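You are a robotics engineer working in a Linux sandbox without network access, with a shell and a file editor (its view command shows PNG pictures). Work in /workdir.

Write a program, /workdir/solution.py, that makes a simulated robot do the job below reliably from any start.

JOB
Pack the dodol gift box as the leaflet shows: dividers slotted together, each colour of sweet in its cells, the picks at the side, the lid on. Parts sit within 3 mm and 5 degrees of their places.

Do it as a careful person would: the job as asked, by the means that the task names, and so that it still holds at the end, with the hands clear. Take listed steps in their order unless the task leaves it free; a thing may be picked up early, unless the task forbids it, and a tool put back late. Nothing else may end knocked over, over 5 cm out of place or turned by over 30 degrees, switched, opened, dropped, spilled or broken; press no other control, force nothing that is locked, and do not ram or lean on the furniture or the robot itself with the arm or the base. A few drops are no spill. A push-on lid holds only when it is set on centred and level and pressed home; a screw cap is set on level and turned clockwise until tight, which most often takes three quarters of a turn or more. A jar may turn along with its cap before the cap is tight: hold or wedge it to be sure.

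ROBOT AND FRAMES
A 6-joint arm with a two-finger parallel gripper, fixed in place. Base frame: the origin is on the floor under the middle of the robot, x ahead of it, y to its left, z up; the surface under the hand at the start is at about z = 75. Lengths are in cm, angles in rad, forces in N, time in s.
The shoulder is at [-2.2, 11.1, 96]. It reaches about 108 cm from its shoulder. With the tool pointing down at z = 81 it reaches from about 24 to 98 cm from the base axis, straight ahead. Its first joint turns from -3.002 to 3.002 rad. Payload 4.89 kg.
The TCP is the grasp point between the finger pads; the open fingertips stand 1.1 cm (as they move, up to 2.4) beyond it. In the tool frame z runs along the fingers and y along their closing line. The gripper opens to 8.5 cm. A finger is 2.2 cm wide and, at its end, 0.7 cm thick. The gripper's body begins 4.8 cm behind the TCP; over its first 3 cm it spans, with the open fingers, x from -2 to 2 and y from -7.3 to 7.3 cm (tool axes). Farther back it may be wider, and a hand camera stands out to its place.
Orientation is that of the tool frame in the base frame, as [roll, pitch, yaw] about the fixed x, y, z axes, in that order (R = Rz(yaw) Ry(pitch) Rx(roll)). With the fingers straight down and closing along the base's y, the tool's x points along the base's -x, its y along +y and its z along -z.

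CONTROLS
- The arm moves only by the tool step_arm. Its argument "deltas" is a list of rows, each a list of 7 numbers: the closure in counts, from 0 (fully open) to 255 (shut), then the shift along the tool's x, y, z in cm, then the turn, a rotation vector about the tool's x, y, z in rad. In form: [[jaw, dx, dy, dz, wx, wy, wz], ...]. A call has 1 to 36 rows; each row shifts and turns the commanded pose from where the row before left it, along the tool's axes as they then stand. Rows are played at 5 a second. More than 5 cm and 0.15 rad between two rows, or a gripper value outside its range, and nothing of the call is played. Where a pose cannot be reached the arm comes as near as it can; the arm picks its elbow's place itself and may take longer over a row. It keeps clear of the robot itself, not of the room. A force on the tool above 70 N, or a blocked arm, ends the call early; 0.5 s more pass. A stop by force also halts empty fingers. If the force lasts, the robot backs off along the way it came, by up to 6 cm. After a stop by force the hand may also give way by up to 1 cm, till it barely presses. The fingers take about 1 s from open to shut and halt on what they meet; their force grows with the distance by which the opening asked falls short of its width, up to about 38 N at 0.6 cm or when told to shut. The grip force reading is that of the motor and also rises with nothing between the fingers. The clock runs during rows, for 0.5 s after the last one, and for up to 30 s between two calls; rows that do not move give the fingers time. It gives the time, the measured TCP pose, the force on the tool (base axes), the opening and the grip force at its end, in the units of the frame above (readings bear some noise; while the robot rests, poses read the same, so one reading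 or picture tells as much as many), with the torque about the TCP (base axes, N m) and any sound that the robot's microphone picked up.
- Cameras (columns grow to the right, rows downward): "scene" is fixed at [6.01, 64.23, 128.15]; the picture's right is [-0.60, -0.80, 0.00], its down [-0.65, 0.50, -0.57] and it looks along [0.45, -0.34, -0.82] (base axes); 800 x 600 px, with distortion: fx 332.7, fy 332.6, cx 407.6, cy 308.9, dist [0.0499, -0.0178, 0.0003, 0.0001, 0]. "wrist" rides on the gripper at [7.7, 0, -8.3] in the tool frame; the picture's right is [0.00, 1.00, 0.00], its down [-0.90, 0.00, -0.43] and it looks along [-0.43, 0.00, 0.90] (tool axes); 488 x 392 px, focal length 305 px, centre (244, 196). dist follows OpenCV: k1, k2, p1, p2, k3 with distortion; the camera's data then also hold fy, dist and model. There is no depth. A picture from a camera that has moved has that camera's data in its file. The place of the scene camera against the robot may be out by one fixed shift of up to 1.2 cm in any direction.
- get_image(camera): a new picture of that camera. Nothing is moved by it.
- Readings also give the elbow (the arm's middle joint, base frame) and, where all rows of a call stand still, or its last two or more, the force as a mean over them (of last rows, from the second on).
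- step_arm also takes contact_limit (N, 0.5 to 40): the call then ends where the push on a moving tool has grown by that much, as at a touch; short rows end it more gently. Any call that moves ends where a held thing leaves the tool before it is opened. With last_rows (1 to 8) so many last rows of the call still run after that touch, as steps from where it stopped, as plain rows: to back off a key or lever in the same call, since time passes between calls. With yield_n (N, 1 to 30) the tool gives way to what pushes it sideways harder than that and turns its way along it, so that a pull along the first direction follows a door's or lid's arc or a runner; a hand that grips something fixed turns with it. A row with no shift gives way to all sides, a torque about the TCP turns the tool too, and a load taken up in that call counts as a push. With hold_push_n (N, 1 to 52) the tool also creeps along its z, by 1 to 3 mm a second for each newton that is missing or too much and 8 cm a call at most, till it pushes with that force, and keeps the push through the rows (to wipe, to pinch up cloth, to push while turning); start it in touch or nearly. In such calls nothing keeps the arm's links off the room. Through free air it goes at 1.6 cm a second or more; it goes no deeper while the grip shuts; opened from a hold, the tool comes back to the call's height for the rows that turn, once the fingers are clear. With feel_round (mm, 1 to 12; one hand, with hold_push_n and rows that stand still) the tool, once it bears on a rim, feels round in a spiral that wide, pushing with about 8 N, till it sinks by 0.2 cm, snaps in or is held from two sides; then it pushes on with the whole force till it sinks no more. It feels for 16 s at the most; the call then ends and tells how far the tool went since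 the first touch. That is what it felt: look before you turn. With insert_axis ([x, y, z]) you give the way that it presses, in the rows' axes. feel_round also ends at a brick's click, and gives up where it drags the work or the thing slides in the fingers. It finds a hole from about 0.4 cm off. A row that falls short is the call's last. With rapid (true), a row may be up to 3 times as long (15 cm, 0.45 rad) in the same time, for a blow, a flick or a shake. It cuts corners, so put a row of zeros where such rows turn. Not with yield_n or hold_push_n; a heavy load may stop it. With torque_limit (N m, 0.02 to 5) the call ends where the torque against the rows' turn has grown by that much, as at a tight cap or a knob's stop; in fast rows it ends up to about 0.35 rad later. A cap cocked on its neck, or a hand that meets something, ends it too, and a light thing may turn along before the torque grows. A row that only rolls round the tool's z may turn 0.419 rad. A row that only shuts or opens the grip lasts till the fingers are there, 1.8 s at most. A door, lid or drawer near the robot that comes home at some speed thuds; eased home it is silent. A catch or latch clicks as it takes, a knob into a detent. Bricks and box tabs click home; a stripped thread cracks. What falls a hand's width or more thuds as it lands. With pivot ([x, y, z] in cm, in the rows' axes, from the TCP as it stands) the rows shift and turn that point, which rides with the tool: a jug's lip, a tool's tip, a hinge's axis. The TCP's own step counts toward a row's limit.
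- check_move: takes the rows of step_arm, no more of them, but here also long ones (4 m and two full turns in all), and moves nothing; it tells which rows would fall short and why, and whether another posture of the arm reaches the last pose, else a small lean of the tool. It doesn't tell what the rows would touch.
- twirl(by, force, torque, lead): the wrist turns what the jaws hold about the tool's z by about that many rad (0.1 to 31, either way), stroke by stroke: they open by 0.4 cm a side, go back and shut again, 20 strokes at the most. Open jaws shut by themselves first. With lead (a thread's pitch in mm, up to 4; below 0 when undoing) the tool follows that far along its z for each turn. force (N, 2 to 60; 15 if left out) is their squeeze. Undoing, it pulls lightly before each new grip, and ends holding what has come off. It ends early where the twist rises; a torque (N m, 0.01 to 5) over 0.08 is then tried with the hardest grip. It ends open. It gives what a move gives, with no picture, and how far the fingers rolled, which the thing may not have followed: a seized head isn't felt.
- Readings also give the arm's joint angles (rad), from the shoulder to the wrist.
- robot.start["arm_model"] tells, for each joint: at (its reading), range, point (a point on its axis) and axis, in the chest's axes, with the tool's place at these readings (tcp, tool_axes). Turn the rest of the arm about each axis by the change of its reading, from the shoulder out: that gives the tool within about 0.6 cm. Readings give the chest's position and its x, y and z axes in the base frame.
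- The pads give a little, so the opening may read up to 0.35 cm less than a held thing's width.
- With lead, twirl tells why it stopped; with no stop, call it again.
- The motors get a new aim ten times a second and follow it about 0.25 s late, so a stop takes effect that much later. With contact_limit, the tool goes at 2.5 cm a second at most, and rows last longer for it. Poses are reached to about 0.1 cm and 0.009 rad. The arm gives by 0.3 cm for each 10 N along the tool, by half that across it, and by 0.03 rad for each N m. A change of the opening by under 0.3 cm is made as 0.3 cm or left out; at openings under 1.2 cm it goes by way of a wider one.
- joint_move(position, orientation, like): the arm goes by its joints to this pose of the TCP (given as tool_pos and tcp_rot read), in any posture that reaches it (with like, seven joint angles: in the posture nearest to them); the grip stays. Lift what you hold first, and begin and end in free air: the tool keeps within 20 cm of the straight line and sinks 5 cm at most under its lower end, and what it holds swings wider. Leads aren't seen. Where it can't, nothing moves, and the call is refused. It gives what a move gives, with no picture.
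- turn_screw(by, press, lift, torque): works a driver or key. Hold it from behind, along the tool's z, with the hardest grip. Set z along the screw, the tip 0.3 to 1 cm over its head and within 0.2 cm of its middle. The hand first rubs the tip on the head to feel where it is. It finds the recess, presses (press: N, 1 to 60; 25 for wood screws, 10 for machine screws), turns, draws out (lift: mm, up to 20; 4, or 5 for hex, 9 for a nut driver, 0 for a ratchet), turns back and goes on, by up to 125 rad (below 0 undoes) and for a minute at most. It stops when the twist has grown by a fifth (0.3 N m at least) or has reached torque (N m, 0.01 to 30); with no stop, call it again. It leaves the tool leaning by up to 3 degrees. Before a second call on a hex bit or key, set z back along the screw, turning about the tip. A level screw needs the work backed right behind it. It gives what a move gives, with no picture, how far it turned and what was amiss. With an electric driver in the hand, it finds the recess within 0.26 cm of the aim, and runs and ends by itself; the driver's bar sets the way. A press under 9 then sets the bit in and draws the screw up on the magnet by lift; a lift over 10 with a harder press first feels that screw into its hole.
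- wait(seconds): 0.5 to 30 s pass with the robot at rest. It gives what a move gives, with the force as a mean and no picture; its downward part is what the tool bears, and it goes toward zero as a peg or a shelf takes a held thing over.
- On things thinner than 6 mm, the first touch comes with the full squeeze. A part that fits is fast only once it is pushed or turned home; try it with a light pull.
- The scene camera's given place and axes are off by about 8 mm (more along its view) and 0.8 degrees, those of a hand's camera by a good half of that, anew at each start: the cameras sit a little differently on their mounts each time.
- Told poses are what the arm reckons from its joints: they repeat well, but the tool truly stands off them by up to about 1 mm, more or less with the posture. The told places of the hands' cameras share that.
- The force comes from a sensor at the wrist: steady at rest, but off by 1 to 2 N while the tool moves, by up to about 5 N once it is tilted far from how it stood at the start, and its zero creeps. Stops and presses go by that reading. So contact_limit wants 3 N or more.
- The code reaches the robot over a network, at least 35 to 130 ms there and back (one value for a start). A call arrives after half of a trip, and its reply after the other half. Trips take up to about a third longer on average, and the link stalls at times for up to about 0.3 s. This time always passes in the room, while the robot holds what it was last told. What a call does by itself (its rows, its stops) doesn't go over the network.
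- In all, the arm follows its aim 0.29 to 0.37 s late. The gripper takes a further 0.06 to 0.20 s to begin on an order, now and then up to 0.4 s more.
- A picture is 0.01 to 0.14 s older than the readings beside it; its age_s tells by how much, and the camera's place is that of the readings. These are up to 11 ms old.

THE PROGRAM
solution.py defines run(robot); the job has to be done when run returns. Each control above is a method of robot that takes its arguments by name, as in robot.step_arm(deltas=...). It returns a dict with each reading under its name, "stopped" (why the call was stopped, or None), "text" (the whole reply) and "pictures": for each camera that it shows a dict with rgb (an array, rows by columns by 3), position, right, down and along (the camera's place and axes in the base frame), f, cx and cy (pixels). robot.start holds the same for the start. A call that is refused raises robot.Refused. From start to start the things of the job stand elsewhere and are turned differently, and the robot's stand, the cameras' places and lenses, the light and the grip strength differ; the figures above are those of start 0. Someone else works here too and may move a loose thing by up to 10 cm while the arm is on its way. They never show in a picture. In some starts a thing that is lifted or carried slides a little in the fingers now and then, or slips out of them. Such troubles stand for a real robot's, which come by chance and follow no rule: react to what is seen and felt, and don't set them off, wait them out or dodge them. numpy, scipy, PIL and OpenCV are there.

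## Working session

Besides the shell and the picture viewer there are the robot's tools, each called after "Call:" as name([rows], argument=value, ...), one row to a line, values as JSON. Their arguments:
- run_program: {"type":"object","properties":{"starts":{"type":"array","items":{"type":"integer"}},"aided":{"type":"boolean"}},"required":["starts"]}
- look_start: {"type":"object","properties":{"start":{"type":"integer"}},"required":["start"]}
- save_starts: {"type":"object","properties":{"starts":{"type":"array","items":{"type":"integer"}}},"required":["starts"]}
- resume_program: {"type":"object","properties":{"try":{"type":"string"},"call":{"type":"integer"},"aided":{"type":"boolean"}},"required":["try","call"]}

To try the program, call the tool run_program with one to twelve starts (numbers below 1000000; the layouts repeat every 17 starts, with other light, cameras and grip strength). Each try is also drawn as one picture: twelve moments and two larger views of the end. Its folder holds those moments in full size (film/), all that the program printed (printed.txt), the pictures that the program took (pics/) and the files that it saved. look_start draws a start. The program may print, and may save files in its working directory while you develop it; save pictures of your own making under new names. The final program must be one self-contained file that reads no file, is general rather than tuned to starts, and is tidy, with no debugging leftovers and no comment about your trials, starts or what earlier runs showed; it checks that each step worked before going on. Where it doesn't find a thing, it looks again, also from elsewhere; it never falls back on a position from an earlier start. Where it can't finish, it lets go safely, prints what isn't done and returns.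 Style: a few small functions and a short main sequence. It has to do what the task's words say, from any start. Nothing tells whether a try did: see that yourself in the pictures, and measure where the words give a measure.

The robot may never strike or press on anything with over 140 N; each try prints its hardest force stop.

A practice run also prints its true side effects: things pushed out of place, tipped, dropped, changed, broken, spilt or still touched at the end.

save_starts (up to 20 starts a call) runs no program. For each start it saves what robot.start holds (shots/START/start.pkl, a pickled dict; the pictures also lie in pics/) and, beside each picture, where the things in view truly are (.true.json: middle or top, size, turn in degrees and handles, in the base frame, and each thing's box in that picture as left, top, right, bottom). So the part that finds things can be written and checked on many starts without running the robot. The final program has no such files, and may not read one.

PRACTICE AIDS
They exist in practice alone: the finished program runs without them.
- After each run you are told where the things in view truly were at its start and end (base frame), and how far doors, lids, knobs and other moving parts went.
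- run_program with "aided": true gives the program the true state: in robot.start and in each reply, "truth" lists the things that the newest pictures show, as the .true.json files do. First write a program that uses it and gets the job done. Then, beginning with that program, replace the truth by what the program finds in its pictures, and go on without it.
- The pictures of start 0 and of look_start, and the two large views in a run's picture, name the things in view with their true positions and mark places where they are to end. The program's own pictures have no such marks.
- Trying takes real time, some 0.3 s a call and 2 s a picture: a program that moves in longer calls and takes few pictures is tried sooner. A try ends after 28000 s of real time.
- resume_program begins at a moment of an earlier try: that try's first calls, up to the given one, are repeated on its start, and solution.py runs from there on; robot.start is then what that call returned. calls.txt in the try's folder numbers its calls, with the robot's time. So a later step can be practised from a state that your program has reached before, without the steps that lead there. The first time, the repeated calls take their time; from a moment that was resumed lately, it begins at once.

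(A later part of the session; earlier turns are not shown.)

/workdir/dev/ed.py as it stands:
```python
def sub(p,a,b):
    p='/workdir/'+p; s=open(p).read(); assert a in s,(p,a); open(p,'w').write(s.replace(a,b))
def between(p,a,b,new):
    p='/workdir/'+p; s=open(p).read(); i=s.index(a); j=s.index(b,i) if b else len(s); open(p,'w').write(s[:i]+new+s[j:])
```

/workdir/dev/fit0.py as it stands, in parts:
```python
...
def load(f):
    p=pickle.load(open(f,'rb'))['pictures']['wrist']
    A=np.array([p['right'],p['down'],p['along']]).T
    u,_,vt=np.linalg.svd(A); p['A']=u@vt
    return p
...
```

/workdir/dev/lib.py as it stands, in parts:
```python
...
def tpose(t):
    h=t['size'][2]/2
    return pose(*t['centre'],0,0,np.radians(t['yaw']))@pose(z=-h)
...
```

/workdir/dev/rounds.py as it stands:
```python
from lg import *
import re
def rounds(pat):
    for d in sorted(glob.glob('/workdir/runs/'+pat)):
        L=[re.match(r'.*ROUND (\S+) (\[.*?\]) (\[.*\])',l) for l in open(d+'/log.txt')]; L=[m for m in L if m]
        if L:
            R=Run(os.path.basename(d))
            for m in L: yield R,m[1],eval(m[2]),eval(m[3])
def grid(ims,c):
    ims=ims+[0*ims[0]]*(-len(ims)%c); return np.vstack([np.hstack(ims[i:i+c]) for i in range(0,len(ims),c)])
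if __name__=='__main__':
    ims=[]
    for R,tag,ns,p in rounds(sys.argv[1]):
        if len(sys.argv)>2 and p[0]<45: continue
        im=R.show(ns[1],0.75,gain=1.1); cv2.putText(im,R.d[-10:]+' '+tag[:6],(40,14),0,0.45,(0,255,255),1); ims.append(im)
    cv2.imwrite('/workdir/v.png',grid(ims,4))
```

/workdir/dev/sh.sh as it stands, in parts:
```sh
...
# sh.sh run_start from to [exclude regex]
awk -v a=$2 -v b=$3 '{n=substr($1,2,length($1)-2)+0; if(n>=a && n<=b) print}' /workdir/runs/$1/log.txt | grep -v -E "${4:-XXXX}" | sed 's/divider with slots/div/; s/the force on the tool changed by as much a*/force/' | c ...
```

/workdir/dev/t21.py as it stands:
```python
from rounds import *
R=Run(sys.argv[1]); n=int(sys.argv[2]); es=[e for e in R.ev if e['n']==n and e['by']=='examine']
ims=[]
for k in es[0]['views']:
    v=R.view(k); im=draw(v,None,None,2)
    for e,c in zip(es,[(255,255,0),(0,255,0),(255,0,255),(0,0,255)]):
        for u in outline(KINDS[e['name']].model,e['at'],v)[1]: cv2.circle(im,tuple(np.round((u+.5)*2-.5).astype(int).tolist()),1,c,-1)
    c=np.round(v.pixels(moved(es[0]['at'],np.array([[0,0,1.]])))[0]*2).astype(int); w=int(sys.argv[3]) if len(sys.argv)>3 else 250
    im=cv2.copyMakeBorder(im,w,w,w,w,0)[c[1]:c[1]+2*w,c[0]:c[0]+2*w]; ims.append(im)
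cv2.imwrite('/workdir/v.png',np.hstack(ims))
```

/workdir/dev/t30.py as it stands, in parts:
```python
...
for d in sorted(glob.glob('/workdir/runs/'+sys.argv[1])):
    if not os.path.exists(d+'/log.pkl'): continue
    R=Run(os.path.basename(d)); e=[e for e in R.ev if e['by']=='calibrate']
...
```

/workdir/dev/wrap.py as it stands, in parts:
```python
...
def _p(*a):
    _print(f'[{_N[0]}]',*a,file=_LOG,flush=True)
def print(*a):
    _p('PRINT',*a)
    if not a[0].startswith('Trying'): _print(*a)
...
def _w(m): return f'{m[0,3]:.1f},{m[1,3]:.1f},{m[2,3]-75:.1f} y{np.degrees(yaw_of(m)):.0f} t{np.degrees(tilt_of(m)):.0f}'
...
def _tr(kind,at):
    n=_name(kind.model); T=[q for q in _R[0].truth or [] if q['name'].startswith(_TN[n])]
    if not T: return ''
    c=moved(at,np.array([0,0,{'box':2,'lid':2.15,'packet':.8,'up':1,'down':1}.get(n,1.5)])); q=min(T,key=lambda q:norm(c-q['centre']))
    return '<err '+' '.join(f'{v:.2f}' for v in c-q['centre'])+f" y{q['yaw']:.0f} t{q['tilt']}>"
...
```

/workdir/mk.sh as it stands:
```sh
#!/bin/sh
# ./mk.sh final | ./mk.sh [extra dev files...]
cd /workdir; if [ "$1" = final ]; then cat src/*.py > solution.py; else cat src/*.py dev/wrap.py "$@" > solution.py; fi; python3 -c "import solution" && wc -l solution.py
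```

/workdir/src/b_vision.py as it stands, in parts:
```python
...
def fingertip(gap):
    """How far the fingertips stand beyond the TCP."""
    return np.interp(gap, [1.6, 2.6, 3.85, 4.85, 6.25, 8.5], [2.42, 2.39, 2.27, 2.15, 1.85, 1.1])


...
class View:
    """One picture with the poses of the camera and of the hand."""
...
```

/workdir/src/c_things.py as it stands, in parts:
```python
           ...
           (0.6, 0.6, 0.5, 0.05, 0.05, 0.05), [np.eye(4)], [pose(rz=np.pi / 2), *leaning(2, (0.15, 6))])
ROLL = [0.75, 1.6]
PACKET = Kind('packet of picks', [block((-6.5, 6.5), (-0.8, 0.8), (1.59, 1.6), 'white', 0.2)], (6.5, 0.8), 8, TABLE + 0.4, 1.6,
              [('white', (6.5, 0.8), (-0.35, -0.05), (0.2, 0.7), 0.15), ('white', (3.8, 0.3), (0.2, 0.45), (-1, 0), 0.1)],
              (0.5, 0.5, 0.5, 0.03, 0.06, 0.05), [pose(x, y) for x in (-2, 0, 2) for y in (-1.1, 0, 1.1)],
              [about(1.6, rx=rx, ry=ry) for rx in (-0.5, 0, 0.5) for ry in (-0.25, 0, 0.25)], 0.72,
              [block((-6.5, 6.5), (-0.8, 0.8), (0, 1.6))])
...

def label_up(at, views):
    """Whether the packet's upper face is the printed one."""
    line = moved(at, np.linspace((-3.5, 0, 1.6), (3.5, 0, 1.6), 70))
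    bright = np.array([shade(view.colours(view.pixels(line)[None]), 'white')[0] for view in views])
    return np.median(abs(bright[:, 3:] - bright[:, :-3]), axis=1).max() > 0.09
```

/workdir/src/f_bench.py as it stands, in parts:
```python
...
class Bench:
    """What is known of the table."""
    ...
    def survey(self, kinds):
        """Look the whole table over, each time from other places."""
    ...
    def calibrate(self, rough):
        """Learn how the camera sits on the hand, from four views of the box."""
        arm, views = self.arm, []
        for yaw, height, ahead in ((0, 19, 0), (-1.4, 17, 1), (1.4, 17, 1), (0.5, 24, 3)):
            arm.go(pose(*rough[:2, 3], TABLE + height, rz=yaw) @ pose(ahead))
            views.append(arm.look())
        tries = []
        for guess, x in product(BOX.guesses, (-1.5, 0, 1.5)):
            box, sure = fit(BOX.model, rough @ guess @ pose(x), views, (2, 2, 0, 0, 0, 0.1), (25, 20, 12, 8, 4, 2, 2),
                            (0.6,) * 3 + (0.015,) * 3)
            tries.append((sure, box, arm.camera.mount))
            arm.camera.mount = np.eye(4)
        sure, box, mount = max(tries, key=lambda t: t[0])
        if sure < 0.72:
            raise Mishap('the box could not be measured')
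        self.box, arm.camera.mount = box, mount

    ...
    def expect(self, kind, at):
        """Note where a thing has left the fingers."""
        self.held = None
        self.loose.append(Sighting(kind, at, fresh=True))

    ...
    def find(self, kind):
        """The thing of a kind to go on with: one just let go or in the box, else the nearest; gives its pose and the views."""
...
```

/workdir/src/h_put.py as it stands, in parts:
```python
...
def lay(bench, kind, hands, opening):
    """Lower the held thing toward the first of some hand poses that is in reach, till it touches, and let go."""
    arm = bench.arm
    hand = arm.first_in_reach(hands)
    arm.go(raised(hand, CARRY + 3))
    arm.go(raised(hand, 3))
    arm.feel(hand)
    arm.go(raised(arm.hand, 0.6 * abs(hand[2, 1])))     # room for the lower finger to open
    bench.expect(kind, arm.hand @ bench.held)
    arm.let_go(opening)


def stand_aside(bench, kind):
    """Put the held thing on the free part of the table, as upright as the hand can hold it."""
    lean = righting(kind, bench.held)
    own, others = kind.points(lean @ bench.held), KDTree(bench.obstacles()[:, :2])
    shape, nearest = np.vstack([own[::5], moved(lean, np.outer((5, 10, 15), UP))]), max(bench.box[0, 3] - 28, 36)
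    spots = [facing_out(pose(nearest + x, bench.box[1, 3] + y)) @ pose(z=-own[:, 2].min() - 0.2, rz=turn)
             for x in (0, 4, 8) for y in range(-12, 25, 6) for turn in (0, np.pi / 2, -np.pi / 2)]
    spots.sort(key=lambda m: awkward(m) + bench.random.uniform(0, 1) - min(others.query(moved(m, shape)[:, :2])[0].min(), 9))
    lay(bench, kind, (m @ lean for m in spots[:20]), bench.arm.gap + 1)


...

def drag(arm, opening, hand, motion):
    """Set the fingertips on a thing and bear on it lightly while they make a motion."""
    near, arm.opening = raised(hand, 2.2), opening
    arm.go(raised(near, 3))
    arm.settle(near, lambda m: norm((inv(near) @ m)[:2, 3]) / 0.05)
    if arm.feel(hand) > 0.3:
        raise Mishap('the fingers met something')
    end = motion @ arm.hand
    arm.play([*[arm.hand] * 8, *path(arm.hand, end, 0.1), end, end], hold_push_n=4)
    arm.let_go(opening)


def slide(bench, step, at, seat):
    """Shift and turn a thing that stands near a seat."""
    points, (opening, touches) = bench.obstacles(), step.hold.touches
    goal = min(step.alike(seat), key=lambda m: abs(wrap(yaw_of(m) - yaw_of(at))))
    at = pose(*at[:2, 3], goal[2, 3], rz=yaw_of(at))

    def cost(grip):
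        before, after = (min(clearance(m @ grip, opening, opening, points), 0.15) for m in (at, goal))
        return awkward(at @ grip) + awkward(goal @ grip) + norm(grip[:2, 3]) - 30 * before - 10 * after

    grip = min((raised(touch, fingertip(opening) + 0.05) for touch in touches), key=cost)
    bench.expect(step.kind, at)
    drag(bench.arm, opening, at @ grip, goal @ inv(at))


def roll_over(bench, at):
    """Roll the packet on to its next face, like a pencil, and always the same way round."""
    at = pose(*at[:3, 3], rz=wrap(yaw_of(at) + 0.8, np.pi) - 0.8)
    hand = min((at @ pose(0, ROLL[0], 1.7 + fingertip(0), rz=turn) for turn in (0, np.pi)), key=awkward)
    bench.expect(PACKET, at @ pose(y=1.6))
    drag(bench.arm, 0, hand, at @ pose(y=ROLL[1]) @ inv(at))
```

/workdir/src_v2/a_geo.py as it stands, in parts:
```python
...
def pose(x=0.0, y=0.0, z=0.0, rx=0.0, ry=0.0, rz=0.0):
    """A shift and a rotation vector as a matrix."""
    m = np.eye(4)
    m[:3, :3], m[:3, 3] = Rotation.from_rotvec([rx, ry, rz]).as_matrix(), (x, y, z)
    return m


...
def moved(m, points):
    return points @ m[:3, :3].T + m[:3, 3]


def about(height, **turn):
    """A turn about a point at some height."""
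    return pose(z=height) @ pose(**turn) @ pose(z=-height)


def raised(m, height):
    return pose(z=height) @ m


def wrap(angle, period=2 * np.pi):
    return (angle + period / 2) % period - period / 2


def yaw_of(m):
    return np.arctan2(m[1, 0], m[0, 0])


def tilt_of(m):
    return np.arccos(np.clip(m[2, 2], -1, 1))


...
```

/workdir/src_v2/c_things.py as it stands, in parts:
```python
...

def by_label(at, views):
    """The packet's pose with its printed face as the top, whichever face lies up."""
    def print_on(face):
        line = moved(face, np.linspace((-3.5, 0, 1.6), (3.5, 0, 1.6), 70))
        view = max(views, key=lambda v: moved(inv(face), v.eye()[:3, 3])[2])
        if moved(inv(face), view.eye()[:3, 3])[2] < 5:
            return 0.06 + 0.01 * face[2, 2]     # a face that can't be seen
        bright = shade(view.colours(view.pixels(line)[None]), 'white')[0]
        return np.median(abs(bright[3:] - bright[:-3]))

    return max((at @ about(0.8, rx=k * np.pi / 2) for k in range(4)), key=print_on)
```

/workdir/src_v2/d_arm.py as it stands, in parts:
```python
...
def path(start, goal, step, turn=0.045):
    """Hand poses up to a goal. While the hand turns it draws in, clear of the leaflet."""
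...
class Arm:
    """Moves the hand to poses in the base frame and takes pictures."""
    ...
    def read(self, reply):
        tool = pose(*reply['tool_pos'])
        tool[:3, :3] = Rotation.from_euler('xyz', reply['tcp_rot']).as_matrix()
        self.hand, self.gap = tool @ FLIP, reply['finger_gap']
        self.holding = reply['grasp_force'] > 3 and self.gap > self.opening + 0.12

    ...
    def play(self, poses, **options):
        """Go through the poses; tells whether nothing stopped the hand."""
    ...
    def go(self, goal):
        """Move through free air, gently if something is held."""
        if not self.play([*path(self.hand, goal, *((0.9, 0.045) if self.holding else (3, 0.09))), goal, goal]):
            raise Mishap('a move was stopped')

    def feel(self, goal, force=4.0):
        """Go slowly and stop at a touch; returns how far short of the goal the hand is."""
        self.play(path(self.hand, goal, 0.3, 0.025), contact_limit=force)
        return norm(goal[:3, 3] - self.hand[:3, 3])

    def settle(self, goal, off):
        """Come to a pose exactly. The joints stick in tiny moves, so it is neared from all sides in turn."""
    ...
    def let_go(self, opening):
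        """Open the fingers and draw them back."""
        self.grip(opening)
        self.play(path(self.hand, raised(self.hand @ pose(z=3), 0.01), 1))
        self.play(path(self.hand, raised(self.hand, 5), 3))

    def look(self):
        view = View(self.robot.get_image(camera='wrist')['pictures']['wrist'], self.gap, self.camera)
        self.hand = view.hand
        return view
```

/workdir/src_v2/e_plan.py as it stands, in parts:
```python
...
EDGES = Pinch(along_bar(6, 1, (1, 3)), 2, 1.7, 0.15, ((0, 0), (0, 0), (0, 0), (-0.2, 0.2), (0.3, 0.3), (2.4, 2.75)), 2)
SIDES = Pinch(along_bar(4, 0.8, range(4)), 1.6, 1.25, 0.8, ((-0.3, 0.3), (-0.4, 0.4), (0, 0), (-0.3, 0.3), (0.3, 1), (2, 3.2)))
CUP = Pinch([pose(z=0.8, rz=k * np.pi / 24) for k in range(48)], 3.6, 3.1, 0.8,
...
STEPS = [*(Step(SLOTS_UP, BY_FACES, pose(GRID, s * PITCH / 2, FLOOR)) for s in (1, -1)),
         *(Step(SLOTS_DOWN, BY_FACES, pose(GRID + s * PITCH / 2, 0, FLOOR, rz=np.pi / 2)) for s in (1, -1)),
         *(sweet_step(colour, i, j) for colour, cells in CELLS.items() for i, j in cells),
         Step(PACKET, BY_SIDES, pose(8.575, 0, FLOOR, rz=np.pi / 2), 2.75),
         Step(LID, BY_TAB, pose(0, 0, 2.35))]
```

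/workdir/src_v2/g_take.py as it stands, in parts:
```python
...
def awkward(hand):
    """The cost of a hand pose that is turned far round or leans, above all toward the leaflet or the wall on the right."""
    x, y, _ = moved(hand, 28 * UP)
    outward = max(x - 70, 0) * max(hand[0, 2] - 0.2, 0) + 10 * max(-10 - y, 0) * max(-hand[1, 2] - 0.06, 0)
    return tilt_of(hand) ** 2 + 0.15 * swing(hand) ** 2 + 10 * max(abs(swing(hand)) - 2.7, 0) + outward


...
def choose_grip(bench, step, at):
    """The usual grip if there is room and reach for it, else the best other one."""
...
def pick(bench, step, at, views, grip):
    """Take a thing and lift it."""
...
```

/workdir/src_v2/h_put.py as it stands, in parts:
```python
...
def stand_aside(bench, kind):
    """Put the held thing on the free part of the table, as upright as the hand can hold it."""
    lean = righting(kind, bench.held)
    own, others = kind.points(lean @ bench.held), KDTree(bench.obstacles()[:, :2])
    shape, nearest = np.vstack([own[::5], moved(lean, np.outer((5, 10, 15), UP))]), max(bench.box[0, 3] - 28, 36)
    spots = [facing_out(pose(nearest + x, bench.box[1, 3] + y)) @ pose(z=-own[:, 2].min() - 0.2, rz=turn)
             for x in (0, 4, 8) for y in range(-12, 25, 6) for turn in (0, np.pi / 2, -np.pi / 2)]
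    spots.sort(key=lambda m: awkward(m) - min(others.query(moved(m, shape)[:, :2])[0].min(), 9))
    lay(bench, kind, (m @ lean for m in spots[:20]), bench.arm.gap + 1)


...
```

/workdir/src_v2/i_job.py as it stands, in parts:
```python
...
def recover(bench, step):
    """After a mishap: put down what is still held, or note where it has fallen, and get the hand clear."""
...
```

```bash
cd /workdir; grep -h "ROLL\|MISHAP\|STOP\|REACH\|survey" runs/027_start13/log.txt runs/027_start15/log.txt | cut -c1-330
```

```text
[20] survey lid 66,-12 0.96; up 48,43 0.92; up 52,43 0.90; up 60,43 0.86; up 56,43 0.85; up 67,-10 0.68; packet 44,-5 0.97; packet 84,29 0.59; packet 84,9 0.55; brown 65,52 0.69; brown 52,-4 0.67; brown 75,52 0.66; brown 67,-13 0.36; green 74,40 0.68; green 64,42 0.66; green 53,-17 0.64; purple 74,33 0.71; purple 51,-26 0.69; pu
[29] ROLL (0.75, 1.6) 44.4,-4.7,0.6 y113 t8 True <err 0.08 -0.07 -0.06 y113 t13>
[34]   STOP stopped in row 8: the force on the tool changed by as much a t 87.2 [45.14, -4.4, 79.87] F [-0.9, 0.1, 1.4] T [-0.05, -0.15, 0.01] gap 0.0
[47] ROLL (0.75, 1.6) 44.2,-4.8,0.6 y113 t8 True <err 0.01 -0.04 0.04 y113 t13>
[63] ROLL (0.9, 1.5) 44.1,-4.8,0.6 y113 t7 True <err 0.01 -0.05 -0.01 y113 t12>
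[68]   STOP stopped in row 8: the force on the tool changed by as much a t 151.3 [44.91, -4.45, 79.8] F [-0.3, 0.5, 2.1] T [-0.06, -0.04, 0.01] gap 0.0
[81] ROLL (0.6, 1.8) 44.0,-4.8,0.6 y112 t7 True <err 0.04 -0.09 0.01 y112 t12>
[94]   STOP stopped in row 11: the force on the tool changed by as much  t 199.9 [36.04, 21.63, 78.39] F [-0.4, 0.0, 1.2] T [0.02, -0.04, 0.02] gap 1.6
[108] ROLL table (0.6, 1.8) 36.1,21.7,0.0 y121 t0 True <err 0.09 -0.01 0.04 y121 t0>
[125] ROLL (1.0, 1.3) 36.0,21.7,0.0 y121 t1 True <err 0.03 -0.03 0.03 y121 t0>
[141] ROLL (0.75, 1.2) 36.1,21.7,0.0 y121 t1 True <err 0.07 -0.01 0.02 y121 t0>
[158] ROLL end 35.9,21.6,0.0 y121 t0 True <err 0.05 -0.08 0.03 y121 t0>
[20] survey lid 67,-11 0.95; up 47,49 0.92; up 51,49 0.91; up 59,49 0.89; up 55,49 0.87; up 68,-9 0.70; packet 37,3 0.98; packet 66,-19 0.66; packet 51,2 0.61; brown 71,57 0.66; brown 52,1 0.65; brown 64,57 0.61; brown 68,-10 0.34; green 68,48 0.62; green 40,-4 0.60; green 76,44 0.57; purple 73,21 0.72; purple 65,37 0.69; purple
[22] REACH 27.4,-7.3,0.5 y50 t8 0.8 0 26.1,-8.1,12.9 y31 t0 every row is in reach
[23] REACH 27.4,-7.3,0.5 y50 t8 0.8 0.15 24.3,-7.6,12.6 y31 t9 would fall short: row 4, 5 (row 4: the arm would meet the robot's body; short by 0.7 cm and 0.035 rad; no clear posture reaches the last pose from here; it does with the tool turned by [-0.14, 0.227, -0.035] rad about the base axes)
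[24] REACH 27.4,-7.3,0.5 y50 t8 0.8 -0.15 28.0,-8.6,12.9 y31 t9 every row is in reach
[25] REACH 27.4,-7.3,0.5 y50 t8 0.8 -0.3 29.9,-9.1,12.6 y32 t17 every row is in reach
[26] REACH 27.4,-7.3,0.5 y50 t8 0.8 -0.45 31.7,-9.6,12.1 y34 t26 every row is in reach
[27] REACH 27.4,-7.3,0.5 y50 t8 0 0 22.6,-6.0,12.9 y-15 t0 would fall short: row 2 (row 2: the arm would meet the robot's body; short by 2.2 cm and 0.0 rad; no clear posture reaches the last pose from here; it does with the tool turned by [-0.122, 0.227, 0.0] rad about the base axes)
[28] REACH 27.4,-7.3,0.5 y50 t8 0 0.15 20.8,-5.5,12.0 y-15 t9 would fall short: row 3 (row 3: the arm would meet the robot's body; short by 5.9 cm and 0.052 rad; no clear posture reaches the last pose from here; it does with the tool turned by [0.14, 0.506, 0.0] rad about the base axes)
[29] REACH 27.4,-7.3,0.5 y50 t8 0 -0.15 24.5,-6.5,13.5 y-15 t9 every row is in reach
[30] REACH 27.4,-7.3,0.5 y50 t8 0 -0.3 26.5,-7.1,13.8 y-15 t17 every row is in reach
[31] REACH 27.4,-7.3,0.5 y50 t8 0 -0.45 28.5,-7.6,13.8 y-15 t26 every row is in reach
[32] REACH 27.4,-7.3,0.5 y50 t8 -0.8 0 26.7,-6.0,12.9 y-61 t0 would fall short: row 5 (row 5: the arm would meet the robot's body; short by 1.0 cm and 0.07 rad; no clear posture reaches the last pose from here; it does with the tool turned by [-0.122, 0.227, 0.0] rad about the base axes)
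[33] REACH 27.4,-7.3,0.5 y50 t8 -0.8 0.15 24.8,-5.5,12.6 y-61 t9 would fall short: row 4, 5 (row 4: the arm would meet the robot's body; short by 2.2 cm and 0.14 rad; no clear posture reaches the last pose from here; it does with the tool turned by [-0.244, 0.454, -0.052] rad about the base axes)
[34] REACH 27.4,-7.3,0.5 y50 t8 -0.8 -0.15 28.6,-6.5,12.9 y-61 t9 every row is in reach
[35] REACH 27.4,-7.3,0.5 y50 t8 -0.8 -0.3 30.4,-7.0,12.6 y-62 t17 every row is in reach
[36] REACH 27.4,-7.3,0.5 y50 t8 -0.8 -0.45 32.2,-7.5,12.1 y-64 t26 every row is in reach
[45] ROLL (0.75, 1.6) 36.9,2.8,-0.0 y9 t1 True 
[63] ROLL (0.75, 1.6) 42.3,10.4,0.0 y6 t1 True 
[80] ROLL (0.9, 1.5) 42.2,10.3,-0.0 y6 t1 True 
[96] ROLL (0.6, 1.8) 42.2,10.2,0.0 y6 t1 True 
[109]   STOP stopped in row 11: the force on the tool changed by as much  t 203.1 [35.99, 25.43, 78.5] F [0.0, -0.1, 0.8] T [-0.03, -0.01, 0.01] gap 1.55
[123] ROLL table (0.6, 1.8) 36.0,25.6,0.0 y125 t0 True 
[139] ROLL (1.0, 1.3) 36.0,25.5,-0.0 y125 t1 True 
[155] ROLL (0.75, 1.2) 35.8,25.4,-0.1 y125 t2 True 
[171] ROLL end 35.6,25.3,0.0 y125 t0 True 
```

```bash
cd /workdir && sed -i 's/if sure < 0.72:/if sure < 0.78:/' src/f_bench.py && cat > dev/x19.py <<'E'
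def _run(robot):
    bench=Bench(Arm(robot)); arm=bench.arm; arm.go(raised(arm.hand,5)); bench.survey([PACKET])
    def tr():
        v=arm.look(); q=[t for t in v.truth if t['name'].startswith('bamboo')]; return v.n,q and (q[0]['centre'],q[0]['tilt'])
    for y0,F,mode in ((.3,4,'push'),(.55,4,'push'),(.55,8,'push'),(.5,0,'pos'),(.9,0,'pos')):
        at,views=bench.find(PACKET); _p('ROLL',y0,F,mode,_w(at),_tr(PACKET,at))
        at = pose(*at[:3, 3], rz=wrap(yaw_of(at) + 0.8, np.pi) - 0.8)
        hand = min((at @ pose(0, y0, 1.7 + fingertip(0), rz=turn) for turn in (0, np.pi)), key=awkward)
        bench.expect(PACKET,at); near, arm.opening = raised(hand, 2.2), 0
        arm.go(raised(near, 3)); arm.settle(near, lambda m: norm((inv(near) @ m)[:2, 3]) / 0.05); arm.feel(hand)
        def rep(): _p('  S',np.round((inv(at)@arm.hand)[1:3,3]-(0,2.42),2),np.round(at[:3,:3].T@robot.arm['force'],1),tr())
        rep()
        arm.play([arm.hand]*8,hold_push_n=F or 3); rep(); h0=arm.hand
        for k in range(1,7):
            if mode=='push': end=at@pose(y=.3)@inv(at)@arm.hand; arm.play([*path(arm.hand,end,.1),end,end],hold_push_n=F)
            else: end=raised(at@pose(y=.3*k)@inv(at)@h0,-.1*k); arm.play([*path(arm.hand,end,.1),end,end],contact_limit=15)
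            rep()
        arm.let_go(0)
    at,views=bench.find(PACKET); _p('ROLL end',_w(at),_tr(PACKET,at))
E
./mk.sh dev/x19.py; grep -n "get_image" runs/027_start13/calls.txt | sed -n 17,26p; grep "ROLL table" runs/027_start13/log.txt
```

```text
1363 solution.py
57:57 130.3 s get_image
60:60 133.3 s get_image
63:63 136.2 s get_image
75:75 163.5 s get_image
78:78 166.5 s get_image
81:81 169.4 s get_image
84:84 177.1 s get_image
90:90 187.2 s get_image
102:102 209.6 s get_image
105:105 212.6 s get_image
[108] ROLL table (0.6, 1.8) 36.1,21.7,0.0 y121 t0 True <err 0.09 -0.01 0.04 y121 t0>
```

Call:
resume_program(try="027_start13", call=108, aided=true)

```text
start 13: the program ran to its end; ended at 472 s after 180 calls; force stops 0; side effects: none; picture: runs/028_start13/film.png
truly, at the start (base frame, cm): red gift box middle [59.5, 15.7, 77.0], turned -6.0 degrees; slotted card divider middle [47.7, 43.6, 76.8], turned -90.0 degrees; slotted card divider middle [51.7, 43.6, 76.8], turned -90.0 degrees; slotted card divider middle [55.7, 43.6, 76.8], turned -90.0 degrees; slotted card divider middle [59.7, 43.6, 76.8], turned -90.0 degrees; brown soursop sweet middle [75.2, 51.7, 77.3], turned 0.0 degrees; brown soursop sweet middle [65.2, 52.1, 77.3], turned 51.0 degrees; brown soursop sweet middle [51.8, -4.0, 77.3], turned -165.0 degrees; green pandan sweet middle [73.5, 40.5, 77.3], turned -103.0 degrees; green pandan sweet middle [64.1, 42.0, 77.3], turned 152.0 degrees; green pandan sweet middle [53.6, -16.7, 77.3], turned 9.0 degrees; purple yam sweet middle [73.8, 33.3, 77.3], turned 98.0 degrees; purple yam sweet middle [65.2, 31.3, 77.3], turned -60.0 degrees; purple yam sweet middle [51.2, -25.2, 77.3], turned 130.0 degrees; bamboo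 pick packet middle [44.2, -4.6, 76.5], turned 113.0 degrees; window lid middle [66.2, -11.9, 77.9], turned -87.0 degrees
truly, at the end (base frame, cm): red gift box middle [59.5, 15.7, 77.0], turned -6.0 degrees; slotted card divider middle [47.7, 43.6, 76.8], turned -90.0 degrees; slotted card divider middle [51.7, 43.6, 76.8], turned -90.0 degrees; slotted card divider middle [55.7, 43.6, 76.8], turned -90.0 degrees; slotted card divider middle [59.7, 43.6, 76.8], turned -90.0 degrees; brown soursop sweet middle [75.2, 51.7, 77.3], turned 0.0 degrees; brown soursop sweet middle [65.2, 52.1, 77.3], turned 51.0 degrees; green pandan sweet middle [73.5, 40.5, 77.3], turned -103.0 degrees; green pandan sweet middle [64.1, 42.0, 77.3], turned 152.0 degrees; green pandan sweet middle [53.6, -16.7, 77.3], turned 9.0 degrees; purple yam sweet middle [73.8, 33.3, 77.3], turned 98.0 degrees; purple yam sweet middle [65.2, 31.3, 77.3], turned -60.0 degrees; bamboo pick packet middle [39.0, 29.0, 75.8], turned 122.0 degrees; window lid middle [66.2, -11.9, 77.9], turned -87.0 degrees; gift box parts board middle [60.7, 43.6, 75.8], turned -90.0 degrees
```

```bash
cd /workdir; grep -h "ROLL\|MISHAP\|STOP\|  S " runs/028_start13/log.txt | cut -c1-150
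```

```text
[30] ROLL 0.3 4 push 36.1,21.7,-0.0 y121 t1 <err 0.07 -0.02 -0.01 y121 t0>
[34]   S [0.29 1.64] [ 0.1 -0.1  0.7] (34, ([36.0, 21.7, 75.8], 0))
[36]   S [0.32 1.54] [-0.2 -1.1  3.9] (36, ([36.0, 21.7, 75.8], 0))
[38]   S [0.57 1.56] [ 0.4 -1.5  4.1] (38, ([36.2, 21.8, 75.8], 0))
[40]   S [0.86 1.56] [-0.3 -2.2  3.8] (40, ([36.5, 22.0, 75.8], 0))
[42]   S [1.17 1.54] [-0.5 -1.2  3.9] (42, ([36.7, 22.1, 75.8], 0))
[44]   S [1.45 1.55] [ 0.5 -2.1  4.1] (44, ([36.9, 22.3, 75.8], 0))
[46]   S [1.68 1.55] [ 0.4 -2.1  3.8] (46, ([37.2, 22.4, 75.8], 0))
[48]   S [2.   1.54] [-0.5 -1.8  4. ] (48, ([37.5, 22.5, 75.8], 0))
[60] ROLL 0.55 4 push 37.5,22.5,0.0 y121 t0 <err 0.01 -0.01 0.05 y121 t0>
[64]   S [0.56 1.72] [-0.1  0.1  1.8] (64, ([37.5, 22.5, 75.8], 0))
[66]   S [0.56 1.5 ] [-0.2 -0.2  3.7] (66, ([37.5, 22.5, 75.8], 0))
[68]   S [0.8  1.55] [ 0.4 -1.3  5.1] (68, ([37.6, 22.6, 75.9], 6))
[70]   S [1.12 1.5 ] [-0.5  0.1  3.2] (70, ([37.4, 22.5, 75.8], 0))
[72]   S [1.45 1.29] [-0.2 -0.7  1.5] (72, ([37.4, 22.5, 75.8], 0))
[74]   S [1.75 1.11] [-0.3 -0.5  1.5] (74, ([37.4, 22.5, 75.8], 0))
[76]   S [2.05 0.93] [-0.3 -0.7  1.8] (76, ([37.4, 22.5, 75.8], 0))
[78]   S [2.3  0.68] [-0.9 -0.3  1.3] (78, ([37.4, 22.5, 75.8], 0))
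[90] ROLL 0.55 8 push 37.5,22.5,-0.0 y121 t0 <err 0.10 -0.02 -0.00 y121 t0>
[94]   S [0.55 1.76] [-0.3 -0.3  2.1] (94, ([37.4, 22.5, 75.8], 0))
[96]   S [0.58 1.53] [-1.1 -1.9  7.4] (96, ([37.5, 22.5, 75.8], 0))
[98]   S [0.83 1.59] [-0.5 -2.2  7.3] (98, ([37.6, 22.6, 75.9], 9))
[100]   S [1.18 1.64] [-1.  -1.3  9.2] (100, ([37.7, 22.7, 76.0], 21))
[102]   S [1.48 1.62] [-1.7  0.   6.8] (102, ([37.9, 22.7, 76.1], 30))
[104]   S [1.74 1.59] [-0.9  1.   7.8] (104, ([38.0, 22.8, 76.1], 40))
[106]   S [2.06 1.34] [-0.7  2.3  7.9] (106, ([38.1, 22.9, 76.1], 45))
[108]   S [2.31 1.04] [0.  0.6 5.1] (108, ([38.1, 22.9, 76.1], 51))
[120] ROLL 0.5 0 pos 38.8,23.2,-0.0 y121 t0 <err 0.08 -0.07 -0.02 y121 t90>
[124]   S [0.53 1.73] [-0.4  0.3  1.5] (124, ([39.8, 29.5, 75.8], 90))
[126]   S [0.51 1.57] [ 0.1 -1.   1.1] (126, ([39.8, 29.5, 75.8], 90))
[128]   S [0.84 1.47] [-0.3 -1.   1.6] (128, ([39.8, 29.5, 75.8], 90))
[130]   S [1.16 1.36] [-1.4 -0.1  2.1] (130, ([39.8, 29.5, 75.8], 90))
[132]   S [1.32 1.27] [-0.9 -0.6  2.2] (132, ([39.8, 29.5, 75.8], 90))
[134]   S [1.69 1.25] [-1.2 -0.6  2.4] (134, ([39.8, 29.5, 75.8], 90))
[136]   S [2.04 1.07] [-1.  -0.5  1.8] (136, ([39.8, 29.5, 75.8], 90))
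[138]   S [2.22 0.97] [-1.5 -0.8  1.5] (138, ([39.8, 29.5, 75.8], 90))
[150] ROLL 0.9 0 pos 40.0,29.5,-0.1 y122 t1 <err 0.17 -0.01 -0.09 y121 t90>
[154]   S [0.88 1.68] [-0.7 -0.8  1.3] (154, ([39.8, 29.5, 75.8], 90))
[156]   S [0.9  1.63] [-1.  -0.2  1.4] (156, ([39.8, 29.5, 75.8], 90))
[158]   S [1.17 1.6 ] [-0.7 -0.5  4.6] (158, ([39.9, 29.5, 75.9], 97))
[160]   S [1.64 1.52] [-1.6  1.7  7.8] (160, ([40.2, 29.7, 76.0], 115))
[162]   S [1.78 1.48] [-1.8  3.4  9.8] (162, ([40.3, 29.8, 76.1], 121))
[164]   S [2.13 1.09] [-1.4  2.1  7.6] (164, ([40.4, 29.8, 76.1], 143))
[166]   S [2.28 0.91] [-0.7 -0.5  1.7] (166, ([39.0, 29.0, 75.8], 90))
[168]   S [2.7  1.02] [-0.7 -0.5  1.8] (168, ([39.0, 29.0, 75.8], 90))
[180] ROLL end 39.1,29.0,-0.0 y122 t1 <err 0.11 -0.04 -0.02 y122 t90>
```

```bash
cd /workdir && PYTHONPATH=dev python3 - <<'E'
from ed import *
p='src/h_put.py'
sub(p,"def drag(arm, opening, hand, motion):","def drag(arm, opening, hand, motion, force):")
sub(p,"bear on it lightly while","bear on it while")
sub(p,"hold_push_n=4)","hold_push_n=force)")
sub(p,"goal @ inv(at))","goal @ inv(at), 4)")
sub(p,"pose(y=ROLL[1]) @ inv(at))","pose(y=ROLL[1]) @ inv(at), ROLL[2])")
E
cat > dev/x19.py <<'E'
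def _run(robot):
    bench=Bench(Arm(robot)); arm=bench.arm; arm.go(raised(arm.hand,5)); bench.survey([PACKET])
    for P in [(.5,1.8,8),(.6,1.6,8),(.45,2.1,8),(.55,1.6,11),(.7,1.5,9),(.55,2.0,9)]*2:
        ROLL[:]=P
        try:
            at,views=bench.find(PACKET); _p('ROLL',P,_w(at),label_up(at,views),_tr(PACKET,at)); roll_over(bench,at)
        except Mishap as m: recover(bench,STEPS[13])
    at,views=bench.find(PACKET); _p('ROLL end',_w(at),_tr(PACKET,at))
E
./mk.sh dev/x19.py
```

```text
1352 solution.py
```

Call:
resume_program(try="027_start13", call=108, aided=true)

```text
start 13: the program ran to its end; ended at 681 s after 233 calls; force stops 0; side effects: none; picture: runs/029_start13/film.png
truly, at the start (base frame, cm): red gift box middle [59.5, 15.7, 77.0], turned -6.0 degrees; slotted card divider middle [47.7, 43.6, 76.8], turned -90.0 degrees; slotted card divider middle [51.7, 43.6, 76.8], turned -90.0 degrees; slotted card divider middle [55.7, 43.6, 76.8], turned -90.0 degrees; slotted card divider middle [59.7, 43.6, 76.8], turned -90.0 degrees; brown soursop sweet middle [75.2, 51.7, 77.3], turned 0.0 degrees; brown soursop sweet middle [65.2, 52.1, 77.3], turned 51.0 degrees; brown soursop sweet middle [51.8, -4.0, 77.3], turned -165.0 degrees; green pandan sweet middle [73.5, 40.5, 77.3], turned -103.0 degrees; green pandan sweet middle [64.1, 42.0, 77.3], turned 152.0 degrees; green pandan sweet middle [53.6, -16.7, 77.3], turned 9.0 degrees; purple yam sweet middle [73.8, 33.3, 77.3], turned 98.0 degrees; purple yam sweet middle [65.2, 31.3, 77.3], turned -60.0 degrees; purple yam sweet middle [51.2, -25.2, 77.3], turned 130.0 degrees; bamboo pick packet middle [44.2, -4.6, 76.5], turned 113.0 degrees; window lid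 middle [66.2, -11.9, 77.9], turned -87.0 degrees
truly, at the end (base frame, cm): red gift box middle [59.5, 15.7, 77.0], turned -6.0 degrees; slotted card divider middle [47.7, 43.6, 76.8], turned -90.0 degrees; slotted card divider middle [51.7, 43.6, 76.8], turned -90.0 degrees; slotted card divider middle [55.7, 43.6, 76.8], turned -90.0 degrees; slotted card divider middle [59.7, 43.6, 76.8], turned -90.0 degrees; brown soursop sweet middle [75.2, 51.7, 77.3], turned 0.0 degrees; brown soursop sweet middle [65.2, 52.1, 77.3], turned 51.0 degrees; brown soursop sweet middle [51.8, -4.1, 77.3], turned -165.0 degrees; green pandan sweet middle [73.5, 40.5, 77.3], turned -103.0 degrees; green pandan sweet middle [64.1, 42.0, 77.3], turned 152.0 degrees; purple yam sweet middle [73.8, 33.3, 77.3], turned 98.0 degrees; purple yam sweet middle [65.2, 31.3, 77.3], turned -60.0 degrees; bamboo pick packet middle [41.6, 25.4, 75.8], turned 116.0 degrees; window lid middle [66.2, -11.9, 77.9], turned -87.0 degrees; gift box parts board middle [60.7, 43.6, 75.8], turned -90.0 degrees
```

```bash
cd /workdir; grep -h "ROLL\|MISHAP\|STOP\|  S " runs/029_start13/log.txt | cut -c1-150
```

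```text
[30] ROLL (0.5, 1.8, 8) 36.1,21.7,0.0 y121 t0 True <err 0.06 0.01 0.03 y121 t0>
[46] ROLL (0.6, 1.6, 8) 36.0,21.6,0.0 y122 t0 True <err 0.06 0.04 0.03 y121 t0>
[64] ROLL (0.45, 2.1, 8) 35.6,21.5,0.0 y121 t0 True <err 0.05 -0.05 0.05 y121 t0>
[81] ROLL (0.55, 1.6, 11) 40.9,25.1,0.1 y116 t0 True <err 0.05 -0.02 0.05 y116 t0>
[97] ROLL (0.7, 1.5, 9) 40.6,24.9,-0.0 y116 t0 True <err 0.08 0.01 -0.01 y116 t0>
[114] ROLL (0.55, 2.0, 9) 41.8,25.5,0.0 y-64 t1 False <err 0.05 -0.05 0.04 y116 t90>
[134] ROLL (0.5, 1.8, 8) 41.7,25.4,-0.0 y116 t0 False <err 0.06 -0.05 -0.03 y116 t90>
[150] ROLL (0.6, 1.6, 8) 41.5,25.4,-0.0 y116 t0 False <err 0.10 -0.03 -0.01 y116 t90>
[166] ROLL (0.45, 2.1, 8) 41.3,25.2,0.0 y116 t1 False <err 0.08 -0.06 0.03 y116 t90>
[182] ROLL (0.55, 1.6, 11) 41.0,25.0,0.1 y116 t0 False <err 0.03 -0.05 0.05 y116 t90>
[198] ROLL (0.7, 1.5, 9) 40.7,24.9,0.0 y116 t0 False <err 0.10 -0.02 0.04 y116 t90>
[217] ROLL (0.55, 2.0, 9) 42.0,25.5,0.0 y116 t1 False <err 0.77 0.29 -0.27 y116 t139>
[233] ROLL end 41.7,25.4,0.0 y116 t1 <err 0.10 -0.03 0.04 y116 t180>
```

```bash
cd /workdir
cp src_v2/h_put.py src/h_put.py && PYTHONPATH=dev python3 - <<'E'
from ed import *
p='src/c_things.py'
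s=open(p).read(); o=open('src_v2/c_things.py').read()
open(p,'w').write(s[:s.index('def label_up')].replace('ROLL = [0.75, 1.6]\n','')+o[o.index('def by_label'):])
p='src/h_put.py'
sub(p,"spots.sort(key=lambda m: awkward(m) - min(","spots.sort(key=lambda m: awkward(m @ lean) + bench.random.uniform(0, 1) - min(")
sub(p,'''    arm.go(raised(arm.hand, 0.6 * abs(hand[2, 1])))     # room for the lower finger to open
''','')
sub(p,"lay(bench, kind, (m @ lean for m in spots[:20]), bench.arm.gap + 1)","lay(bench, kind, (m @ lean for m in spots[:20]), bench.arm.gap + 1 - 0.7 * abs(lean[2, 1]))")
sub('src/e_plan.py',"(-0.3, 0.3), (0.3, 1), (2, 3.2)))","(-0.3, 0.3), (0.35, 0.45), (2, 3.2)))")
E
cat > dev/x19.py <<'E'
def _run(robot):
    bench=Bench(Arm(robot)); arm=bench.arm; arm.go(raised(arm.hand,5)); bench.survey([PACKET]); step=STEPS[13]
    for k in range(8):
        try:
            at,views=bench.find(PACKET); lab=by_label(at,views); _p('ROLL',_w(at),_w(lab),_tr(PACKET,at))
            at=lab if tilt_of(lab)>1 else at@about(.8,rx=np.pi/2*(-1)**k)
            grip=choose_grip(bench,step,at); pick(bench,step,at,views,grip); stand_aside(bench,PACKET)
        except Mishap as m: recover(bench,step)
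    at,views=bench.find(PACKET); _p('ROLL end',_w(at),_tr(PACKET,at))
E
./mk.sh dev/x19.py
```

```text
1343 solution.py
```

Call:
resume_program(try="027_start13", call=108, aided=true)

```text
start 13: the program ran to its end; ended at 707 s after 256 calls; force stops 0; side effects: none; picture: runs/030_start13/film.png
truly, at the start (base frame, cm): red gift box middle [59.5, 15.7, 77.0], turned -6.0 degrees; slotted card divider middle [47.7, 43.6, 76.8], turned -90.0 degrees; slotted card divider middle [51.7, 43.6, 76.8], turned -90.0 degrees; slotted card divider middle [55.7, 43.6, 76.8], turned -90.0 degrees; slotted card divider middle [59.7, 43.6, 76.8], turned -90.0 degrees; brown soursop sweet middle [75.2, 51.7, 77.3], turned 0.0 degrees; brown soursop sweet middle [65.2, 52.1, 77.3], turned 51.0 degrees; brown soursop sweet middle [51.8, -4.0, 77.3], turned -165.0 degrees; green pandan sweet middle [73.5, 40.5, 77.3], turned -103.0 degrees; green pandan sweet middle [64.1, 42.0, 77.3], turned 152.0 degrees; green pandan sweet middle [53.6, -16.7, 77.3], turned 9.0 degrees; purple yam sweet middle [73.8, 33.3, 77.3], turned 98.0 degrees; purple yam sweet middle [65.2, 31.3, 77.3], turned -60.0 degrees; purple yam sweet middle [51.2, -25.2, 77.3], turned 130.0 degrees; bamboo pick packet middle [44.2, -4.6, 76.5], turned 113.0 degrees; window lid middle [66.2, -11.9, 77.9], turned -87.0 degrees
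truly, at the end (base frame, cm): slotted card divider middle [48.5, 44.3, 76.8], turned -91.0 degrees; slotted card divider middle [52.4, 44.0, 76.8], turned -91.0 degrees; slotted card divider middle [56.4, 43.9, 76.8], turned -91.0 degrees; slotted card divider middle [60.4, 43.8, 76.8], turned -91.0 degrees; brown soursop sweet middle [76.0, 51.7, 77.3], turned -1.0 degrees; brown soursop sweet middle [66.0, 52.2, 77.3], turned 50.0 degrees; green pandan sweet middle [74.1, 40.5, 77.3], turned -104.0 degrees; green pandan sweet middle [64.7, 42.1, 77.3], turned 151.0 degrees; purple yam sweet middle [74.3, 33.3, 77.3], turned 97.0 degrees; purple yam sweet middle [65.7, 31.4, 77.3], turned -61.0 degrees; bamboo pick packet middle [37.1, 38.5, 75.8], turned 47.0 degrees; window lid middle [66.2, -11.9, 77.9], turned -87.0 degrees; gift box parts board middle [61.4, 43.8, 75.8], turned -91.0 degrees
```

```bash
cd /workdir; grep -h "ROLL\|MISHAP\|STOP\|choose\|lay\|feel" runs/030_start13/log.txt | sed 's/the force on the tool changed by as much a*/force/' | cut -c1-150
```

```text
[30] ROLL 36.1,21.7,0.0 y122 t1 36.1,21.7,0.0 y122 t1 <err 0.06 -0.00 0.05 y121 t0>
[31] choose_grip SIDES hand 35.9,21.6,3.6 y-58 t1 open 3.20 held (0.00 -0.80 -2.77 | -0.8 126.9 126.9) room 6.61
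[44]   STOP stopped in row 10: force t 319.6 [36.07, 33.66, 77.63] F [1.8, 1.8, 3.5] T [0.08, -0.12, 0.03] gap 1.6
[47] lay at 34.8,32.3,0.4 y-47 t33
[57] ROLL 35.0,32.4,0.0 y134 t0 34.4,31.8,0.8 y134 t90 <err 0.12 -0.01 0.01 y-46 t90>
[58] choose_grip SIDES hand 34.9,32.2,3.6 y-46 t1 open 3.20 held (0.00 -0.80 -2.77 | -1.1 126.8 126.8) room 9.00
[68]   STOP stopped in row 10: force t 363.4 [35.93, 39.58, 77.65] F [0.9, -1.0, 2.2] T [-0.02, 0.13, 0.22] gap 1.6
[71] lay at 37.1,41.1,0.4 y138 t33
[81] ROLL 37.0,40.9,-0.0 y139 t0 36.5,40.4,0.8 y139 t90 <err 0.11 -0.05 -0.00 y-42 t0>
[82] choose_grip SIDES hand 37.2,41.1,3.6 y-41 t1 open 3.13 held (0.00 -0.80 -2.77 | -1.1 126.8 126.8) room 9.00
[87] MISHAP in pick the fingers missed the packet of picks
[130] ROLL 38.3,47.2,0.0 y142 t0 37.8,46.5,0.8 y142 t90 <err 0.11 -0.04 0.04 y-38 t0>
[131] choose_grip SIDES hand 38.3,47.1,3.6 y-38 t1 open 2.90 held (0.00 -0.80 -2.77 | -0.9 126.9 126.9) room 9.00
[143]   STOP stopped in row 11: force t 501.7 [39.99, 39.68, 78.21] F [-0.9, -0.2, 5.8] T [0.29, -0.41, 0.03] gap 1.6
[143] feel short 0.75 z 3.21 F [-0.9, -0.2, 5.8]
[146] lay at 38.8,38.3,1.0 y-45 t34
[156] ROLL 38.2,37.5,0.0 y135 t0 38.2,37.5,0.0 y135 t0 <err 0.10 -0.04 0.03 y135 t0>
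[157] choose_grip SIDES hand 38.3,37.5,3.6 y-45 t1 open 2.82 held (0.00 -0.80 -2.79 | -1.1 126.8 126.8) room 9.00
[167]   STOP stopped in row 10: force t 544.0 [40.1, 39.59, 78.4] F [0.4, -1.0, 0.9] T [0.01, 0.11, 0.17] gap 1.6
[167] feel short 0.87 z 3.40 F [0.4, -1.0, 0.9]
[170] lay at 41.4,40.9,1.2 y135 t33
[180] ROLL 42.4,41.9,0.6 y136 t5 42.4,41.9,0.6 y136 t5 <err 0.04 -0.07 0.09 y135 t6>
[181] choose_grip SIDES hand 42.4,41.9,4.2 y-44 t2 open 3.15 held (-0.00 0.80 -2.77 | 5.4 124.8 -124.8) room 9.00
[192]   STOP stopped in row 11: force t 596.1 [36.01, 33.62, 77.69] F [-0.4, 1.9, 0.4] T [-0.21, -0.08, -0.01] gap 1.56
[195] lay at 37.1,32.0,0.5 y-137 t34
[205] ROLL 37.0,32.0,0.0 y44 t2 37.6,31.4,0.9 y44 t92 <err 0.11 -0.08 0.03 y-136 t90>
[206] choose_grip SIDES hand 36.9,32.2,3.6 y44 t1 open 3.19 held (-0.00 -0.80 -2.77 | -90.0 0.1 0.1) room 9.00
[218]   STOP stopped in row 10: force t 643.4 [40.07, 39.64, 78.26] F [0.2, 1.4, 4.7] T [0.17, -0.3, 0.09] gap 1.6
[218] feel short 0.77 z 3.26 F [0.2, 1.4, 4.7]
[221] lay at 38.8,38.4,1.1 y135 t34
[231] ROLL 38.2,37.6,0.0 y135 t1 38.8,38.2,0.8 y135 t89 <err 0.12 -0.05 0.02 y-45 t90>
[232] choose_grip SIDES hand 38.4,37.8,3.6 y-45 t0 open 3.01 held (-0.00 0.80 -2.78 | 0.2 127.2 -127.2) room 9.00
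[246] lay at 37.4,38.4,0.4 y-133 t34
[256] ROLL end 37.2,38.5,-0.0 y48 t1 <err 0.10 -0.03 -0.01 y47 t0>
```

```bash
cd /workdir/dev; python3 t21.py 030_start13 81 260; cat > t32.py <<'E'
from rounds import *
seen={}
for d in sorted(glob.glob('/workdir/runs/0[12]*')):
    n=int(d.split('start')[1])%17
    if not os.path.exists(d+'/log.pkl'): continue
    L=pickle.load(open(d+'/log.pkl','rb'))
    for v in L['views'][:14]:
        for t in v['truth'] or []:
            if t['name'].startswith(('gift box parts','red gift')) or 'leaf' in t['name']:
                S=seen.setdefault(n,[])
                if not any(q['name']==t['name'] and norm(np.subtract(q['centre'],t['centre']))<8 for q in S): S.append(t)
for n in sorted(seen):
    S=seen[n]; b=[q for q in S if q['name'].startswith('red')][0]; out=f"{n} box {b['centre'][:2]}"
    for q in S:
        if q is not b:
            c=moved(tpose(q),np.array([(sx*q['size'][0]/2,sy*q['size'][1]/2,0) for sx in (1,-1) for sy in (1,-1)])); out+=f" | {q['name'][:10]} x {c[:,0].min():.0f}..{c[:,0].max():.0f} dy {c[:,1].min()-b['centre'][1]:.0f}..{c[:,1].max()-b['centre'][1]:.0f}"
    print(out)
E
python3 t32.py
```

```text
0 box [61.3, 11.0]
1 box [60.8, 13.2]
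2 box [68.0, 15.9]
3 box [75.8, 5.9]
4 box [72.7, 26.4]
5 box [53.3, 20.2]
6 box [74.3, 27.0]
7 box [70.4, 28.9]
8 box [67.4, 19.1]
9 box [63.8, 13.7]
10 box [66.9, 11.8]
11 box [59.0, 12.2]
12 box [60.8, 22.0]
13 box [59.5, 15.7] | gift box l x 79..99 dy -23..19 | gift box p x 45..76 dy 14..41 | gift box p x 45..77 dy -42..-14
14 box [59.4, 17.9]
16 box [74.6, 12.3]
```

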